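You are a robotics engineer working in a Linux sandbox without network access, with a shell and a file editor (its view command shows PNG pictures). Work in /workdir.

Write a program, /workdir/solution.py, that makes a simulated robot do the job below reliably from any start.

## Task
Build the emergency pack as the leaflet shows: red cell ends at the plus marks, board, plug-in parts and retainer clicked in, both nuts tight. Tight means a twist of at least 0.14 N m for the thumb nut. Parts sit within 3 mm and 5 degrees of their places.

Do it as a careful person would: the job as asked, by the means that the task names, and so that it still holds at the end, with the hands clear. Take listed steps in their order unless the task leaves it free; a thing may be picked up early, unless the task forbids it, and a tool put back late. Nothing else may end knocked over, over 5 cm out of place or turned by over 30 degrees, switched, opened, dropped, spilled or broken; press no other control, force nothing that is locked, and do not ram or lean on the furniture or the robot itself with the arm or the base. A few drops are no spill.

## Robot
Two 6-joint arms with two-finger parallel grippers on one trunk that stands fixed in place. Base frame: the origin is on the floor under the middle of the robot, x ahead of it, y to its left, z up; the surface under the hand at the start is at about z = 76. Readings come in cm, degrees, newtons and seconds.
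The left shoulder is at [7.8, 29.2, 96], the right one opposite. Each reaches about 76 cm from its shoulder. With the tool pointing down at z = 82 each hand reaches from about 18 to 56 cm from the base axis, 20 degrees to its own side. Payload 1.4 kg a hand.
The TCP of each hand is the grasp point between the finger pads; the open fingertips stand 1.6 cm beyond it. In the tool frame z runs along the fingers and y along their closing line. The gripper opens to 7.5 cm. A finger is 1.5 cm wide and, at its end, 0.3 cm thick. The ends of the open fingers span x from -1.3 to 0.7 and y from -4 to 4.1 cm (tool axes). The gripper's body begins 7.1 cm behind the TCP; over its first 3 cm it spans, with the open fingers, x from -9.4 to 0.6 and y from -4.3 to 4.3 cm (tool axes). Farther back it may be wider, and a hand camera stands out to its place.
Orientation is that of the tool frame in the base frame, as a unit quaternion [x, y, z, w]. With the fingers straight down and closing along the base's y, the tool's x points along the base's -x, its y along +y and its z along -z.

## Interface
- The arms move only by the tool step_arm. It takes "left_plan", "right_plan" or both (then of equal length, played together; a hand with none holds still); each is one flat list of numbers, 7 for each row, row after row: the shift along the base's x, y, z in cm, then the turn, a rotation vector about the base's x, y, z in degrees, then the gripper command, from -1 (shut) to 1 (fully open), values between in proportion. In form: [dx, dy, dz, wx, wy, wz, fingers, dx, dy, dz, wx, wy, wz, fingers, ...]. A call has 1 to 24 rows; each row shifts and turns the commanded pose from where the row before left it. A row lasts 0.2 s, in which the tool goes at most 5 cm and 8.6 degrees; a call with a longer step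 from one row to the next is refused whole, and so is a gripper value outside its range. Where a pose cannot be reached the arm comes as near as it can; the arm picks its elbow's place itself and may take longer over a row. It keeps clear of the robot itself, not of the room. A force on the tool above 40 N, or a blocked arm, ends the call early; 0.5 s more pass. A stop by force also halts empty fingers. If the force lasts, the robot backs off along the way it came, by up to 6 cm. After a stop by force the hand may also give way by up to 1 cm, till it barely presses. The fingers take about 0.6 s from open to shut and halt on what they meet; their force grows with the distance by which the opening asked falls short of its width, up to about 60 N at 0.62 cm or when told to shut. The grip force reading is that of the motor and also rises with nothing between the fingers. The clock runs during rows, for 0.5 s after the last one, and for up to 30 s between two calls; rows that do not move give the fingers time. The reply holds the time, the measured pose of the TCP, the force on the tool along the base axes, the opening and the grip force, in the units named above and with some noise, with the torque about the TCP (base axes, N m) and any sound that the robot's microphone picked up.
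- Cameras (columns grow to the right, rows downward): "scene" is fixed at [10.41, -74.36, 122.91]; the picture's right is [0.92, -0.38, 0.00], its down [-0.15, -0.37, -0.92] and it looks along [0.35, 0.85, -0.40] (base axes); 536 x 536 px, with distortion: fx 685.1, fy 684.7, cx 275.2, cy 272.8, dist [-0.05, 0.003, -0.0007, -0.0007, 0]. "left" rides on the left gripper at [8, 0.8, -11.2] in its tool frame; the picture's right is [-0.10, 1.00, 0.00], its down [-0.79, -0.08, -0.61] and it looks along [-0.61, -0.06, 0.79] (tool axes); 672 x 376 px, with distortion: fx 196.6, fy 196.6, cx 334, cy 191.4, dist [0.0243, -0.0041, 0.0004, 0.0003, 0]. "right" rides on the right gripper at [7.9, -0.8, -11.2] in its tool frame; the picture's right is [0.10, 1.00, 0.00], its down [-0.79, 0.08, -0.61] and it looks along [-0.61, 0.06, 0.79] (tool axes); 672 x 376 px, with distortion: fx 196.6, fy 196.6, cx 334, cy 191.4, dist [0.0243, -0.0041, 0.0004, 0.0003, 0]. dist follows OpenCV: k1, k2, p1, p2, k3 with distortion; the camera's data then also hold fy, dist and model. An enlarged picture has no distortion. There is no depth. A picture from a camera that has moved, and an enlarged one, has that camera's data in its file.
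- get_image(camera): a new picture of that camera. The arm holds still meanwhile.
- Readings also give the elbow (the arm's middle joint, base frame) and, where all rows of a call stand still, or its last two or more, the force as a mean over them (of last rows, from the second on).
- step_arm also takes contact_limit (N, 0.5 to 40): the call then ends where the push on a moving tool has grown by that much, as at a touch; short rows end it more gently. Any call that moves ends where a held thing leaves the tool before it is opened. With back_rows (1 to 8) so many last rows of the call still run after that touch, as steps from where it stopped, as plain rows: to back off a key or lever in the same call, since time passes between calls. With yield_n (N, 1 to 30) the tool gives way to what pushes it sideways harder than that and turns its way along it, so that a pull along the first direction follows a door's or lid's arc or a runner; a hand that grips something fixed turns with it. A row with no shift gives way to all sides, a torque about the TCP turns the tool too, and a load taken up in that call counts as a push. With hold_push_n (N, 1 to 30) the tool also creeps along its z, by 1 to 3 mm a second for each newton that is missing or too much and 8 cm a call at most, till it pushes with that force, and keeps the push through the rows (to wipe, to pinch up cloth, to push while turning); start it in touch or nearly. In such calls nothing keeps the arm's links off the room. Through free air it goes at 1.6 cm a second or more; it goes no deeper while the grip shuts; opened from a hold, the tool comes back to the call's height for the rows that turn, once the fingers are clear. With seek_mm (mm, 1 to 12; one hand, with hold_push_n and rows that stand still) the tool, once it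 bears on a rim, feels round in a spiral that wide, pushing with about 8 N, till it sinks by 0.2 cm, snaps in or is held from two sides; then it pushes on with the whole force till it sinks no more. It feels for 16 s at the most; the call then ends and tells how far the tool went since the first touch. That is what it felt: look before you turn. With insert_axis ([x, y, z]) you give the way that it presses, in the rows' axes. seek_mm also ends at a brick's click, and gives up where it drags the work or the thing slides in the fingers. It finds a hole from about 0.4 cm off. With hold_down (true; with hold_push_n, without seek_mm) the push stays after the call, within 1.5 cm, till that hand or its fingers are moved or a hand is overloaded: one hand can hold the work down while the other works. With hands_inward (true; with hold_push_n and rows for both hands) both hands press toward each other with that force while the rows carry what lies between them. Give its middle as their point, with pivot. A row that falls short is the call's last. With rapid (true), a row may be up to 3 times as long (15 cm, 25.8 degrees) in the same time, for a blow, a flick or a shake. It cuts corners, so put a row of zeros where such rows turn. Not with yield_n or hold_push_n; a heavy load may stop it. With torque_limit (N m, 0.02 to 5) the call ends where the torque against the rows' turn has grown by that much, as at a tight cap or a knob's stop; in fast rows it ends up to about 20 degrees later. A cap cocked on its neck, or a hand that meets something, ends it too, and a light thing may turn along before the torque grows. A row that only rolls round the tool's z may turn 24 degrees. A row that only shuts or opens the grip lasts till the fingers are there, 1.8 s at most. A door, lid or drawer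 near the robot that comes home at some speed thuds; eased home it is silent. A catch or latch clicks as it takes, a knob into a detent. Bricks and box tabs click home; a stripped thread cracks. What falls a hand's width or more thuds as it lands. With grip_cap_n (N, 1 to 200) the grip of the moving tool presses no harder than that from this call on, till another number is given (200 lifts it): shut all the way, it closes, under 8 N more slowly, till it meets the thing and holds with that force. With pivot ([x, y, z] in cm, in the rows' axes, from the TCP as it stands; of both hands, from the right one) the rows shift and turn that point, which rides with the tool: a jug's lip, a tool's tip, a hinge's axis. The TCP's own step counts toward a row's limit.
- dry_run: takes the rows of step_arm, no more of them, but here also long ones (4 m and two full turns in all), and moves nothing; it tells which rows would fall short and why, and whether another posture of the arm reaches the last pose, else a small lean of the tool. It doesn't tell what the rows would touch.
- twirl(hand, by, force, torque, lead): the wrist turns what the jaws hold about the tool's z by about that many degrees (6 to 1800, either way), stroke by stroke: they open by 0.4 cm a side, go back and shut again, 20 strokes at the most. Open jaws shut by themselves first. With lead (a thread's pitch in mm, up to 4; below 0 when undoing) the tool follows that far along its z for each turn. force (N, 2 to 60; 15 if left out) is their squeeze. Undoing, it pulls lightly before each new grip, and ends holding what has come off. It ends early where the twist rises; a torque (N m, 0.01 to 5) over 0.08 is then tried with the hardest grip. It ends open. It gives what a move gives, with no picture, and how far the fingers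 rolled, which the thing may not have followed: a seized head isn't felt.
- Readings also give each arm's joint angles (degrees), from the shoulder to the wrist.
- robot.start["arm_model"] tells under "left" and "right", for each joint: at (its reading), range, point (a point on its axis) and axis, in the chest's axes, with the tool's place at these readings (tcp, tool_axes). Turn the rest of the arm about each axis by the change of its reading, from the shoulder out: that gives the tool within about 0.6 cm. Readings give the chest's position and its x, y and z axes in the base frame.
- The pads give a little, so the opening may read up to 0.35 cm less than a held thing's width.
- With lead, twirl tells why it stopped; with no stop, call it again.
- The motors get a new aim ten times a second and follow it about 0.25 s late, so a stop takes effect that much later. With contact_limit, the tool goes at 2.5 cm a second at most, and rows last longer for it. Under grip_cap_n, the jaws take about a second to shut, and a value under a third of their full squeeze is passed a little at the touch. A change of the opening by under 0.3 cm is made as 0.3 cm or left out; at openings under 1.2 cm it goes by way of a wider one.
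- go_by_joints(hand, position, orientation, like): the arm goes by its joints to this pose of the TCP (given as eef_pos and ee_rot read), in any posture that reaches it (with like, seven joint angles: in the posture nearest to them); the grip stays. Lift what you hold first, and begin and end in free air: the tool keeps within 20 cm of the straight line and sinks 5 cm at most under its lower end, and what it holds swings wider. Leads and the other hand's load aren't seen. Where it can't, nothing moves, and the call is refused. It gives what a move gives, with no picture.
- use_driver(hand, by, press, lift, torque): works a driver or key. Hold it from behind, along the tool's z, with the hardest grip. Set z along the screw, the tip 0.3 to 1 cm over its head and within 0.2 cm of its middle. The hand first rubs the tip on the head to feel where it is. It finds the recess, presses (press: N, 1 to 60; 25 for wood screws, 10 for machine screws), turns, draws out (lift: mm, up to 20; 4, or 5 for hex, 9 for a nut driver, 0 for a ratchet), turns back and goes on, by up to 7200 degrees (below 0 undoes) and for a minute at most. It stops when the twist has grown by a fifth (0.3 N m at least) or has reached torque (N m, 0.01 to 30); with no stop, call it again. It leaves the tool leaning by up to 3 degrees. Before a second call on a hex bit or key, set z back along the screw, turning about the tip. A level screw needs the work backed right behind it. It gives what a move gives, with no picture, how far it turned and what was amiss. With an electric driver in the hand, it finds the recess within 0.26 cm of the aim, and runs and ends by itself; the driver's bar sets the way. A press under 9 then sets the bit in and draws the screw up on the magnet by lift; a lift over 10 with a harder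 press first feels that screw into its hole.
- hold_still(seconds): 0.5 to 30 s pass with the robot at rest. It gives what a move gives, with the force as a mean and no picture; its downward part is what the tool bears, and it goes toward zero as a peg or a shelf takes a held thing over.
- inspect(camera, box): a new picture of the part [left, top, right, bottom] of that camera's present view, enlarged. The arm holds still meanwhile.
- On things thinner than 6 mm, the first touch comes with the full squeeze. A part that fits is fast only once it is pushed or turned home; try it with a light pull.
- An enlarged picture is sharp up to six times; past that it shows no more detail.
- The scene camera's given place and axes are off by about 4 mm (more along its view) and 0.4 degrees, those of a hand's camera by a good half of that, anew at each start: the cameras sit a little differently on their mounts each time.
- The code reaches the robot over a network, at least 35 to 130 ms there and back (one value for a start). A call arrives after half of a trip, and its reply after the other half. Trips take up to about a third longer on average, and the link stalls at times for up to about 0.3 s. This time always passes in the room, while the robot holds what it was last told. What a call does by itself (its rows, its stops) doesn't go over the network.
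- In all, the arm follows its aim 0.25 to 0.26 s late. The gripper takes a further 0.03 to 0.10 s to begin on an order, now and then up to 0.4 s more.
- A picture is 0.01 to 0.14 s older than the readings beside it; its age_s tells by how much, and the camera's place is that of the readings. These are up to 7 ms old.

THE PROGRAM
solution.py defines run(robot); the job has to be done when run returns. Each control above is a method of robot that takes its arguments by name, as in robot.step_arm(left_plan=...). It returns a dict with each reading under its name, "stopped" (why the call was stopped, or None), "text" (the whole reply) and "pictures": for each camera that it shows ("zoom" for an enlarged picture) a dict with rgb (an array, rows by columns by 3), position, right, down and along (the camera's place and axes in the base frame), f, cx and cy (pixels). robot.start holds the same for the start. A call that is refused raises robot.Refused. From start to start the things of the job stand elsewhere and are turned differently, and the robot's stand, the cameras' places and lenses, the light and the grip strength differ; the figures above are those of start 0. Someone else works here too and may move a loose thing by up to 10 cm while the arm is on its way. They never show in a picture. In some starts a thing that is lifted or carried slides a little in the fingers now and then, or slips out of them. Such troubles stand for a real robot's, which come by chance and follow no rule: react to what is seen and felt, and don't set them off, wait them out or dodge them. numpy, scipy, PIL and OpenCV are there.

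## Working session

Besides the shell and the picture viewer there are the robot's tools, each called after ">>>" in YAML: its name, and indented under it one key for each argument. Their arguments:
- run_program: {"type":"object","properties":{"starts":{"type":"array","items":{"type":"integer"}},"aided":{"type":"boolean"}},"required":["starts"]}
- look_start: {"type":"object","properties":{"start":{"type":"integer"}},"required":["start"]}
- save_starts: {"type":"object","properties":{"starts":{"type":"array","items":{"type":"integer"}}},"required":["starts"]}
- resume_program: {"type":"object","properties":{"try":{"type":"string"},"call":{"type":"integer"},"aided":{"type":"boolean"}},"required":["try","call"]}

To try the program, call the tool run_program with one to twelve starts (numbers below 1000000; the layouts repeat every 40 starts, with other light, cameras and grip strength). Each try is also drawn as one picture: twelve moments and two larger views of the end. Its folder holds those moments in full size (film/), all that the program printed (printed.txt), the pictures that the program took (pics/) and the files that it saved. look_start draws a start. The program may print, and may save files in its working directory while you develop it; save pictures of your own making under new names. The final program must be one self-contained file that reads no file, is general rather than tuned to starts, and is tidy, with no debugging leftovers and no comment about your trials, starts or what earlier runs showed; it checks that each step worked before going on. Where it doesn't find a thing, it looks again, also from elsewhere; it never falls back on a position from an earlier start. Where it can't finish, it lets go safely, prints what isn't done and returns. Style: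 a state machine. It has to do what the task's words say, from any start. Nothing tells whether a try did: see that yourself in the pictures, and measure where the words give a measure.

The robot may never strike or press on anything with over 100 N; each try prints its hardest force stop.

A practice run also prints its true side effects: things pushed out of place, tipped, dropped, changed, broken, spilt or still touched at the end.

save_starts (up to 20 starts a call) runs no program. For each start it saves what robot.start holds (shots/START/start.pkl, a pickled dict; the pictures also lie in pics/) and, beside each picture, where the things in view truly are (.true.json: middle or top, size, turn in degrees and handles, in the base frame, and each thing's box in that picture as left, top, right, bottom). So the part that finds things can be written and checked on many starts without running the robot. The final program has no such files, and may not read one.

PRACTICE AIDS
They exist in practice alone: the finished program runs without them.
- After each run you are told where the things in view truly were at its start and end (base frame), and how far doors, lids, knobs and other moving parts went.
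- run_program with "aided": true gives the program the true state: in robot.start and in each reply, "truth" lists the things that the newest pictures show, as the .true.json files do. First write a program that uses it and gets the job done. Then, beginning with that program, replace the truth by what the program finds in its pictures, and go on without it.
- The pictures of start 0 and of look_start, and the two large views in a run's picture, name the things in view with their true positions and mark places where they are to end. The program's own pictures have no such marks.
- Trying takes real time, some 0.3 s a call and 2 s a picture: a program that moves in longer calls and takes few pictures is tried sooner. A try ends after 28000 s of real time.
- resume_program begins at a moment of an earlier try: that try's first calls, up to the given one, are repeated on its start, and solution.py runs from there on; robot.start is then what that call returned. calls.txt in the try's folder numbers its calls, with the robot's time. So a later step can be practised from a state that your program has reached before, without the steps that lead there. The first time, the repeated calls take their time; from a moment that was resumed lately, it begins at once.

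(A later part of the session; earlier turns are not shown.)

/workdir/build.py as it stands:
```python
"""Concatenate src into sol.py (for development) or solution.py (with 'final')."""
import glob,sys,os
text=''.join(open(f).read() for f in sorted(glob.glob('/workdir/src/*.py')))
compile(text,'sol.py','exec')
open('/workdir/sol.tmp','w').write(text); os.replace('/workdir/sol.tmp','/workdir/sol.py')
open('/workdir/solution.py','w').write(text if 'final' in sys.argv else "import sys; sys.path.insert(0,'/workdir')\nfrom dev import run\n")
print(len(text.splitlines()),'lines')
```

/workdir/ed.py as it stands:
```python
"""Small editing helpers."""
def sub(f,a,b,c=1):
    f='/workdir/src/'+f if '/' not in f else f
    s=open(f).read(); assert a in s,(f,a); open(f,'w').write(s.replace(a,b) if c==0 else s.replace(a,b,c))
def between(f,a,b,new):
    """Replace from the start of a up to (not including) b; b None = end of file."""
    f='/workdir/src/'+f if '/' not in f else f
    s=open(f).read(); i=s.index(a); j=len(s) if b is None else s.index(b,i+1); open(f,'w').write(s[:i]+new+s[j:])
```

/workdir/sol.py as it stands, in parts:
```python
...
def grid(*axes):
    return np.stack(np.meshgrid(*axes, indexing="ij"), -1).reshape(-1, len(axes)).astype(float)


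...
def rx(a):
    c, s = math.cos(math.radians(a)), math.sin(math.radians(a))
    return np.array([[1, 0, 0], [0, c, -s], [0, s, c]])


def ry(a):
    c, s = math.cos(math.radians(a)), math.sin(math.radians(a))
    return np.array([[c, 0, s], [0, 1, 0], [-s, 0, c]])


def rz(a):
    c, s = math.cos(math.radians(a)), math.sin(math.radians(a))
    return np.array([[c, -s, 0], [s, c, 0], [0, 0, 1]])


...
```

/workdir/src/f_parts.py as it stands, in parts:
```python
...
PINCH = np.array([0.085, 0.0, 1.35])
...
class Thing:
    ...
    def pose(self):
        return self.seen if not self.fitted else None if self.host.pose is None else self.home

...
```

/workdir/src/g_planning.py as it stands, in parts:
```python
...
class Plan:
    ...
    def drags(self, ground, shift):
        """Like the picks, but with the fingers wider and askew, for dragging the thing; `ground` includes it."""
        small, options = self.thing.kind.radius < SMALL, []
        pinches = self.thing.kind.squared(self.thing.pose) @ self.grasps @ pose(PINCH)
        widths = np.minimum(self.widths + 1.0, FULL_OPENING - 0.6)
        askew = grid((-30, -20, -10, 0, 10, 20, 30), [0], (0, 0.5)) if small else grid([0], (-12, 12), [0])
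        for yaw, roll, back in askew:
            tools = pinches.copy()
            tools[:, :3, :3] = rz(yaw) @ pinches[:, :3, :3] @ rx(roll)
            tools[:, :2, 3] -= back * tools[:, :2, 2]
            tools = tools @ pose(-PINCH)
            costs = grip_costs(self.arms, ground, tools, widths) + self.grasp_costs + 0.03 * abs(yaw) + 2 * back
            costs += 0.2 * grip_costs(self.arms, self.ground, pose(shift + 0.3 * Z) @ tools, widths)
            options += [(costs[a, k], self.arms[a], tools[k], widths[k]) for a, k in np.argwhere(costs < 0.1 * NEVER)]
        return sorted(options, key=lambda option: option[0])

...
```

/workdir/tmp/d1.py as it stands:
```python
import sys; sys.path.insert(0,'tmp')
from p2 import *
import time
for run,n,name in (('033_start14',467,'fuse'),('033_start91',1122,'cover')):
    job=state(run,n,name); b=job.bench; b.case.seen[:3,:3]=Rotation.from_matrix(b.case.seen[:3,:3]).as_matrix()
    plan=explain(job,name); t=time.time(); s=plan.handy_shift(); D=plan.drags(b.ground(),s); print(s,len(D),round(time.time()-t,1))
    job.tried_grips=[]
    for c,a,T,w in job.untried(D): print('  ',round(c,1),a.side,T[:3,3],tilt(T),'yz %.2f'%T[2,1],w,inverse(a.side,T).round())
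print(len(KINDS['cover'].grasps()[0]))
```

```bash
cd /workdir && cat src/j_bench.py dev.py tr.sh lg.sh
```

```text
# ------------------------------------------------------------------- bench

LEAFLET_HALF, LEAFLET_LEAN, LEAFLET_TOP, LEAFLET_DEPTH = 21.0, 13.4, 26.5, 19.3
FLOORS = {"block": 0.6, "rest": 0.4, "case": 0.4, "board": 0.2, "cover": 2.6}      # above each one's foot


class Bench:
    """What is known about the table and the things on it."""

    def __init__(self):
        self.things = all_things()
        self.case = self.things["case"]
        self.leaflet, self.leaflet_doubt = None, 4.0
        self.table, self.table_corners = np.zeros(CHART_CELLS, bool), None

    def map_out(self, top):
        """Find the leaflet and the table's edges in a top view; tells whether they show."""
        self.leaflet = find_leaflet(top)
        if self.leaflet is None:
            return False
        inside = [apply(thing.pose, thing.kind.hull) for thing in self.placed()]
        self.table_corners = find_table(top, np.vstack(inside + [apply(self.leaflet, rectangle(0, 9, -21, 21, 0))]))
        (near, right, _), (far, left, _) = self.table_corners
        chart = np.zeros(CHART_CELLS, np.uint8)
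        paint(chart, rectangle(max(near, 19), min(far, self.leaflet[0, 3] + 12), max(right, -52), min(left, 52), 0), 1)
        self.table = chart > 0
        return True

    def lost(self):
        return [thing for thing in self.things.values() if thing.pose is None and not thing.fitted and not thing.missing]

    def lose_near(self, place, reach):
        """Give up what is known of the loose things near a place."""
        for thing in self.loose():
            if np.linalg.norm((apply(thing.pose, thing.kind.hull) - place)[:, :2], axis=1).min() < reach:
                thing.lose()

    def placed(self, without=()):
        return [thing for thing in self.things.values()
                if thing.pose is not None and not thing.held and thing not in without]

    def neighbours(self, things, among):
        """Those of some things that lie close to these, the nearest first."""
        points = np.vstack([np.full((1, 2), NEVER)] + [apply(thing.pose, thing.kind.hull)[:, :2] for thing in things])
        apart = {other: cKDTree(points).query(apply(other.pose, other.kind.hull)[:, :2])[0].min()
                 for other in among if other not in things}
        return [other for other in sorted(apart, key=apart.get) if apart[other] < 5]

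    def loose(self):
        return [thing for thing in self.placed() if thing.host is not None and not thing.fitted]

    def adopt(self, part):
        """Take a loose cell or nut that is found in a part's seat for that part; tells whether there is one."""
        for twin in self.loose():
            if twin.kind is part.kind and part.kind.name in ("cell", "nut") and not part.fitted:
                off = np.abs(twin.pose - part.home)[:3, 3] / [1, 1, 1 if part.kind.name == "cell" else 2.5]
                if off.max() < 0.35 and part.kind.turn_between(twin.pose, part.home) < 5:
                    part.level = twin.pose[2, 3]
                    part.swap(twin)
                    part.fitted = True
        return part.done

    def leaflet_solids(self):
        grow = self.leaflet_doubt
        for step in np.arange(0, LEAFLET_LEAN, 0.5):
            height = LEAFLET_TOP * (step + 0.5) / LEAFLET_LEAN
            yield apply(self.leaflet, rectangle(step - grow, LEAFLET_DEPTH + grow, -LEAFLET_HALF - grow,
                                                LEAFLET_HALF + grow, height))

    def ground(self, without=(), reserved=None, layer=0.0):
        """The heights of all but some things. A layer over the whole table stands for what may lie elsewhere."""
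        solids = [apply(thing.pose, corners) for thing in self.placed(without) for corners, _ in thing.kind.shape.solids]
        if self.leaflet is not None:
            solids += self.leaflet_solids()
        if self.lost():
            layer = max(layer, 3.0)
        if layer:
            solids.append(rectangle(0, 100, -75, 75, TABLE_Z + layer))
        return Ground(solids, self.table, reserved)

    def parts(self, thing):
        return [part for part in self.things.values() if part.host is thing and part.fitted]

    def family(self, thing):
        """A thing and all that is fitted to it."""
        return [thing] + [member for part in self.parts(thing) for member in self.family(part)]

    def assembly(self, thing):
        """The shape of a thing with all that is fitted to it."""
        if not self.parts(thing):
            return thing.kind.shape
        shape = Shape().add(thing.kind.shape)
        for part in self.parts(thing):
            shape.add(self.assembly(part), part.seat, part.done)
        return shape

    def spread(self, thing, shift, turn):
        """How far a thing that has not been lifted may lie from where it was seen."""
        flat = self.flattened(thing.kind, thing.pose)[0] < 0.5 or thing.fitted
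        tilt = 0.6 if flat else 5.0
        return spread_about(thing.pose, thing.middle, [shift, shift, 0.15 if flat else 0.2], [tilt, tilt, turn])

    def screen(self, view, points, without):
        """Tell a view which other things may hide these points."""
        eye, middle = view.camera[:3, 3], points.mean(0)
        view.screens = view.screens[:view.own_screens]
        for thing in self.placed(without):
            others = apply(thing.pose, thing.kind.hull)
            beside = np.linalg.norm(np.cross(others - eye, unit(middle - eye)), axis=1).min()
            if beside < np.linalg.norm(points - middle, axis=1).max() + 1:
                view.screens.append((thing.kind.shape, inv(view.camera) @ thing.pose, -0.03))

    def open_ground(self, top, kind, everywhere=False):
        """For each spot of a top view, how likely a lost thing of this kind is to show there (0 to 1)."""
        chance = np.zeros(top.rgb.shape[:2], np.float32)
        (near, right, _), (far, left, _) = self.table_corners
        fill(chance, top.project(rectangle(near - 3, far, right, left, TABLE_Z)), 1)
        for glow, value in ((2.5, 0.3), (0.6, 0)):
            for thing in self.placed():
                fixture = thing.name in FIXTURES and kind.name not in FIXTURES
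                if (thing.kind is kind or not (everywhere or fixture)) and (not value or thing.name in MARKS):
                    corners = apply(thing.pose, thing.kind.hull)
                    fill(chance, top.project((corners[:, None] + circle(0, 0, glow, 0, 8)).reshape(-1, 3)), value)
        behind = np.vstack([rectangle(-0.5, 0, -21.5, 21.5, 0), rectangle(39, 40, -35, 35, 0)])
        fill(chance, top.project(apply(self.leaflet, behind)), 0)
        return chance

    def floor(self, kind, places):
        """The height of the table, or of the flat things on it, where a smaller thing of this kind lies."""
        heights = np.full(np.shape(places)[:-1], TABLE_Z)
        for thing in self.placed():
            if thing.name in FLOORS and thing.kind.radius > kind.radius:
                inside = (np.abs(apply(inv(thing.pose), places)) < thing.kind.corners.max(0))[..., :2].all(-1)
                heights = np.maximum(heights, inside * (thing.pose[2, 3] + FLOORS[thing.name]))
        return heights

    def top_views(self, views):
        """Top views at the heights of small parts."""
        return [top_view(views, TABLE_Z + z, functools.partial(self.floor, KINDS["cell"])) for z in (0.6, 1.3)]

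    def level_case(self):
        self.case.move(self.flattened(self.case.kind, self.case.pose)[1])

    def flattened(self, kind, T):
        """How far a pose is tilted, and the same pose made to lie flat on its floor."""
        level, middle = kind.squared(T), apply(T, kind.centre)
        lie = max(kind.lies, key=lambda lie: lie[2] @ level[2, :3])
        R = level[:3, :3] @ lie.T
        flat = kind.lying(rz(heading([R[0, 0] + R[1, 1], R[1, 0] - R[0, 1]])) @ lie, middle, self.floor(kind, middle))
        return angle_between(lie[2], level[2, :3]), flat @ inv(level) @ T

    def settled(self, kind, T):
        """A measured pose, made to lie flat on its floor where it nearly does."""
        tilt, flat = self.flattened(kind, T)
        sunk = apply(flat, kind.centre)[2] - apply(T, kind.centre)[2]
        return flat if tilt < min(3.5, 15 / kind.radius) and sunk > -0.3 else shifted(T, max(sunk, 0) * Z)


VIEW_TURNS = grid(range(-100, 101, 25), (-30, -15, 0, 15, 30, 45), (-22, 0, 22))
VIEW_AXES = np.array([tool_down(yaw, lean) @ rx(tilt) for yaw, lean, tilt in VIEW_TURNS])
SHUT_HAND = np.vstack([BODY_POINTS, place_fingers(0.3, 0)[::6]])


def viewpoints(arm, ground, points, distances=(18, 23, 29, 36, 45), clearance=3.0):
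    """Tool poses from which the hand's camera shows these points, with the ways it then looks and the costs."""
    target, mount = points.mean(0), arm.kinematics.mount
    axes = np.repeat(rz(heading(target - arm_base(arm.side))) @ VIEW_AXES, len(distances), 0)
    distance = np.tile(distances, len(VIEW_AXES))
    sights = axes @ mount[:3, :3] @ unit([0, -0.42, 1])
    tools = np.tile(np.eye(4), (len(axes), 1, 1))
    tools[:, :3, :3], tools[:, :3, 3] = axes, target - sights * distance[:, None] - axes @ mount[:3, 3]
    costs = reach_cost(arm, ground, tools) + 0.09 * distance + 5 * (1 + sights[:, 2])
    hand = carried(tools, SHUT_HAND)
    costs += NEVER * (ground.above(ground.wide, hand) < clearance) + 0.5 * np.maximum(21 - hand[..., 0].min(1), 0)
    cameras = tools @ mount
    seen = (points - cameras[:, None, :3, 3]) @ cameras[:, :3, :3]
    u, v = (seen[..., :2] / np.maximum(seen[..., 2:], 0.1)).transpose(2, 0, 1)
    costs += 8 * ((np.abs(u) > 1.5) | (v < -0.9) | (v > np.minimum(np.abs(u) * 1.4, 0.55) - 0.13)).mean(1)
    rays = target - sights[:, None] * np.linspace(1, 16, 30)[:, None]
    costs += 4 * (ground.above(ground.heights, rays) < 0) * (target[2] > ground.heights[chart_cells(target)])
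    costs += np.nan_to_num(np.abs(inverse(arm.side, tools) - arm.q).max(1)) / 90
    usable = np.flatnonzero(costs < NEVER)
    return tools[usable], sights[usable], costs[usable]
"""Development harness: logs, overlays and resumable state round the real program."""
import gzip,sys,os,pickle,time,traceback,glob
os.environ.setdefault('OPENBLAS_NUM_THREADS','1')
import numpy as np, cv2, sol, devlib
cv2.setNumThreads(1)
from sol import *
np.set_printoptions(precision=2,suppress=True,linewidth=220)
LOG=[None]; N=[0]; ROBOT=[None]
NAME={'pack case':'case','pack cover':'cover','control board':'board','battery cell':'cell','thumb nut':'nut','cell rest':'rest','kitting block':'block','leaflet':'leaflet','fuse carrier':'fuse','current selector':'selector','test button':'button','lamp terminal':'lamp','mains terminal':'mains','cell retainer':'retainer'}
Refused=KeyError
def log(*a):
    if LOG[0] is None: return print(*a)
    print(*a,file=LOG[0],flush=True)
class Proxy:
    def __init__(self,robot): self._r=robot; self.calls=0; self.t=robot.start.get('t',0); self.truth={}; self.start=robot.start; self.Refused=robot.Refused
    def __getattr__(self,k):
        f=getattr(self._r,k)
        def call(**kw):
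            self.calls+=1
            try: r=f(**kw)
            except self.Refused as e: log('   REFUSED',k,e); raise
            self.t=r.get('t',self.t)
            for t in r.get('truth',[]):
                n=NAME.get(t['name'],'other'); L=self.truth.setdefault(n,[]); L[:]=[u for u in L if n in('cell','nut') and np.linalg.norm(np.subtract(u['centre'],t['centre']))>1][-4:]+[t]
            if k=='dry_run':
                if any('fall short' in x for x in r): log('   dry:',[v for x,v in r.items() if 'fall short' in x][0][:150])
            elif k not in('inspect','get_image'):
                ex=[l for l in r['text'].split('\n') if l and not l.startswith(('t:','left_','right_','chest','left joints','right joints','truth','stops so far'))]
                opts={a:b for a,b in kw.items() if not a.endswith('_plan') and a!='seconds'}
                if ex or opts or r.get('stopped'):
                    s=kw.get('hand') or ('left' if 'left_plan' in kw else 'right')
                    log(f'   #{self.calls} {k} {opts} F',r[s+'_force'],'g',r[s+'_grip_force'],'M',r[s+'_ft_torque'][2],'o',r[s+'_opening'],'z',r[s+'_eef_pos'][2],'|',r.get('stopped') or '','|',' '.join(ex)[:400])
            return r
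        return call
def _get(self):
    d=dict(self.__dict__); d.pop('smooth'); return d
def _set(self,d):
    self.__dict__.update(d); self.smooth=cv2.GaussianBlur(self.rgb.astype(np.float32),(0,0),0.8)
View.__getstate__=_get; View.__setstate__=_set
FIXED={**{('kind',k):v for k,v in KINDS.items()},**{('shape',k):v for k,v in SHAPES.items()}}; IDS={id(v):k for k,v in FIXED.items()}
def save(obj,path):
    class P(pickle.Pickler):
        def persistent_id(self,o): return ('robot',) if isinstance(o,Proxy) else IDS.get(id(o))
    with gzip.open(path,'wb',compresslevel=1) as f: P(f).dump(obj)
def load(path,robot=None):
    class U(pickle.Unpickler):
        def find_class(self,m,n): return KeyError if n=='Refused' else super().find_class(m,n)
        def persistent_load(self,k): return robot if k==('robot',) else FIXED[k]
    return U((gzip.open if open(path,'rb').read(2)==b'\x1f\x8b' else open)(path,'rb')).load()
def draw(view,items,tag):
    N[0]+=1; name=f'dbg/{N[0]:03d}_{tag}'.replace(' ','')
    cv2.imwrite(name+'.jpg',devlib.overlay(vars(sol),view,items,1,f'{N[0]} {tag}')); save((view,items),name+'.pkl'); return N[0]
def vs_truth(name,middle):
    L=ROBOT[0].truth.get(name.split()[0]) if ROBOT[0] else None
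    if not L: return ''
    t=min(L,key=lambda t:np.linalg.norm(middle-t['centre'])); return f"err {middle-t['centre']} (true yaw {t['yaw']} tilt {t['tilt']})"
def wrap_method(cls,name):
    def deco(hook):
        f=getattr(cls,name); setattr(cls,name,lambda *a,**k: hook(f,*a,**k))
    return deco
exec(open('/workdir/hooks.py').read())
def upgrade(job,r):
    """Give an old pickled state the attributes that were added since."""
    class S: start=pickle.load(open('/workdir/shots/0/start.pkl','rb')); Refused=KeyError
    new=Job(S)
    for a,b in [(job,new),(job.worker,new.worker),(job.bench,new.bench),*zip(job.worker.arms,new.worker.arms),*zip(job.bench.things.values(),new.bench.things.values())]:
        for k,v in vars(b).items(): a.__dict__.setdefault(k,v)
    job.worker.__dict__.pop('refused',None)
def run(robot):
    os.makedirs('dbg',exist_ok=True); os.makedirs('st',exist_ok=True); LOG[0]=open('log.txt','w'); r=ROBOT[0]=Proxy(robot); t0=time.time()
    cfg=eval(open('/workdir/cfg.txt').read())
    if robot.start.get('t',1)>0:
        job,r.calls,r.t,r.truth=load(cfg['resume'],r); log('resumed',cfg['resume'],job.state); upgrade(job,r)
    else: job=Job(r)
    if 'hook' in cfg: exec(open(cfg['hook']).read(),{**globals(),'job':job,'r':r})
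    try:
        while job.state is not None:
            name=job.state.name; th=getattr(job,'thing',None)
            log(f'[{r.calls}] t={r.t:.0f} cpu={time.process_time():.0f} {name} {th.name if th else ""}')
            if not os.path.exists(f'st/{r.calls:04d}_{name}.pkl'): save((job,r.calls,r.t,r.truth),f'st/{r.calls:04d}_{name}.pkl')
            if name in cfg.get('stop',()) or (th and f'{name} {th.name}' in cfg.get('stop',())) or time.time()-t0>cfg.get('limit',1e9): break
            job.step()
    except Exception:
        log(traceback.format_exc()); print(traceback.format_exc()[-600:])
    log(f'END calls {r.calls} t={r.t:.0f} cpu={time.process_time():.0f} real={time.time()-t0:.0f}')
#!/bin/bash
# compact story of runs: tr.sh 030
for d in runs/$1_start${2:-*}; do echo "== $d $(tail -1 $d/log.txt)"; awk '/^\[/{s=$1" "$4" "$5" "$6} /TROUBLE/{sub(/  TROUBLE/,""); print "  " s ":" $0}' $d/log.txt | cut -c1-150 | uniq -f1 | head -${3:-14}; done
#!/bin/bash
# lg.sh run from to [width]: the log between two call numbers, compact
awk -v a=$2 -v b=$3 '/^\[/{n=substr($1,2)+0} n>=a&&n<=b' runs/$1/log.txt | grep -v "grip_cap_n\|held err\|| stops so far: [0-9]*$" | sed -E 's/ cpu=[0-9]+//; s/ sw-?[0-9.]+//; s/dry: row [0-9, ]+\(/dry: (/; s/ +/ /g' | cut -c1-${4:-130} | uniq -w 30
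```

```bash
cd /workdir && cat > tmp/e.py <<'EOF'
from ed import *
sub('g_planning.py','''        askew = grid((-30, -20, -10, 0, 10, 20, 30), [0], (0, 0.5)) if small else grid([0], (-12, 12), [0])
        for yaw, roll, back in askew:
            tools = pinches.copy()
            tools[:, :3, :3] = rz(yaw) @ pinches[:, :3, :3] @ rx(roll)
            tools[:, :2, 3] -= back * tools[:, :2, 2]
            tools = tools @ pose(-PINCH)
''','''        askew = grid([0], (-12, 12), [0], [0])
        for yaw, roll, pitch, back in grid(range(-30, 31, 10), [0], (-2, 0, 2), (0, 0.5, 1)) if small else askew:
            tools = pose(0.2 * small * Z) @ pinches
            tools[:, :3, :3] = rz(yaw) @ pinches[:, :3, :3] @ rx(roll) @ ry(pitch)
            tools[:, :2, 3] -= back * tools[:, :2, 2]
            tools = tools @ pose(-PINCH)
''')
EOF
PYTHONPATH=. python3 tmp/e.py && python3 build.py && ./py tmp/d1.py; grep -n "def grasps" -A45 src/f_parts.py
```

```text
3049 lines
runs/033_start14/st/0527_CHOOSE.pkl
fuse at [76.05 37.96 76.5 ] up [ 1. -0. -0.] case [43.51  4.47 76.  ] -100 work [1.33]
 goal arms ['left', 'right'] goal [43.76  5.85 76.9 ] goal cost [0.   0.62] places 214 best between [0. 0.]
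 here [1000000. 1000000.] to_go [0.   0.62] picks 0
[-8.  0.  0.] 3 0.3
   9.0 left [74.14 37.81 77.79] (50, 97) yz 0.00 3.0 [-6. 81. 31. 18. 91.  1.]
   9.9 left [74.13 38.11 77.79] (50, 87) yz 0.00 3.0 [-8. 83. 27. 21. 82. -7.]
runs/033_start91/st/1122_CHOOSE.pkl
cover at [20.6   9.83 77.3 ] up [0. 0. 1.] case [36.31  6.   76.  ] -79 work [0.14]
 goal arms ['left', 'right'] goal [36.31  6.01 77.3 ] goal cost [0.01 0.01] places 52 best between [0. 0.]
 here [1.96 8.08] to_go [0.01 0.01] picks 100
[5. 0. 0.] 98 0.0
   4.5 left [21.08 12.81 78.66] (23, 172) yz 0.20 6.8 [ 22.  15. 149.  22.  68. 105.]
   4.6 left [21.04 12.33 78.77] (13, -5) yz -0.21 6.8 [ 49.  20. 130.  35.  78. -46.]
   4.6 left [21.06 12.55 78.75] (19, -7) yz -0.20 6.8 [ 44.  14. 137.  29.  71. -51.]
   4.6 left [21.03 12.11 78.76] (13, -3) yz -0.21 6.8 [ 53.  26. 123.  43.  84. -41.]
   4.7 left [21.07 12.76 78.69] (28, -9) yz -0.19 6.8 [ 38.  11. 143.  23.  63. -57.]
271
86:    def grasps(self):
87-        """Tool poses in the thing's frame, with their widths and costs."""
88-        if self._grasps is None:
89-            found = []
90-            for point, axis, width, depths, cost in self.pinches:
91-                first = unit(np.cross(axis, Z)) if abs(axis[2]) < 0.9 else X
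92-                for angle, sign, depth in itertools.product(range(0, 360, 5), (-1, 1), depths):
93-                    z, y = rot(axis * angle) @ first, sign * axis
94-                    R = np.column_stack([np.cross(y, z), y, z])
95-                    cued = self.cues is None or any(1.5 < (x - point[0]) * np.sign(R[0, 0]) < 8.3 for x in self.cues)
96-                    if cued and (self.lies[1:] or self.spin or z[2] < -0.55):
97-                        tip = [0.0 if self.name == "nut" else 0.085, 0.0, 1.6 - depth]
98-                        found.append((pose(point - R @ tip, R), width, cost + max(depths) - depth))
99-            poses, widths, costs = (np.array(column) for column in zip(*found))
100-            hand = np.concatenate([place_fingers(widths + 0.26, 0.3),
101-                                   np.broadcast_to(BODY_POINTS, (len(poses),) + BODY_POINTS.shape)], 1)
102-            free = np.array([self.shape.depth_inside(p).max() < -0.08 for p in carried(poses, hand)])
103-            self._grasps = poses[free], widths[free], costs[free]
104-        return self._grasps
105-
106-
107-def all_kinds():
108-    level, on_head = np.eye(3), rx(180)
109-    wide, narrow = [ry(90), ry(-90)], [rx(90), rx(-90)]
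110-    around = [rz(a) @ X for a in range(0, 180, 30)]
111-    kinds = [Kind("rest", [level], turns=(0, 180)), Kind("block", [level])]
112-    for name, (_, half_x, half_y) in PLUGS.items():
113-        if name == "button":
114-            pinches = [((0, 0, z), axis, 1.1, depths, cost) for axis in (X, Y)
115-                       for z, depths, cost in ((2.0, (0.0, 0.2, 0.35), 0.0), (2.7, (0.3,), 0.2))]
116-            pinches.append(((0, 0, 1.7), Z, 3.4, (0.0, 0.3), 1.5))
117-            kinds.append(Kind(name, [level] + wide, [on_head], range(0, 360, 90), (Z, Y), pinches))
118-        else:
119-            pinches = [((0, 0, 1.35), Y, 2 * half_y + 0.4, (0.0, 0.15, 0.3), 0.0),
120-                       ((0, 0, 1.35), X, 2 * half_x + 0.4, (0.0, 0.3), 0.0), ((0, 0, 1.0), Z, 2.0, (0.0, 0.3), 1.0)]
121-            kinds.append(Kind(name, [level] + wide, [narrow[0], on_head], (0, 180), None, pinches))
122-    pinches = [((0, 0, 2.5), X, 3.6, (0.0, 0.15, 0.3), 0.0), ((0, 0, 2.5), Y, 1.04, (0.3,), 0.0),
123-               ((0, 0, 0.85), X, 3.2, (0.0, 0.35), 0.5), ((0, 0, 2.29), Z, 1.22, (0.3,), 1.5)]
124-    kinds.append(Kind("retainer", [level] + narrow, [on_head, rx(112)], (0, 180), None, pinches))
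125-    pinches = [((0, 0, 0), X, 2 * CELL_RADIUS, depths, cost) for depths, cost in (((0.25,), 0.0), ((0.08,), 1.5))]
126-    pinches.append(((0, 0, 0), Y, 5.0, (0.15, 0.4), 1.0))
127-    kinds.append(Kind("cell", [level], [], (0,), (Y, X), pinches))
128-    pinches = [((0, 0, 0.8), axis, 2.16, (0.2, 0.5), 0.0) for axis in around] + [((0, 0, 0.65), Z, 1.3, (0.4,), 1.0)]
129-    kinds.append(Kind("nut", [level, wide[0]], [on_head], range(0, 360, 30), (Z, Y), pinches))
130-    pinches = [((-0.8, 0, 1.5), axis, 2.2, (0.1, 0.4, 0.8), 0.0) for axis in (X, Y)]
131-    kinds.append(Kind("board", [level], pinches=pinches))
```

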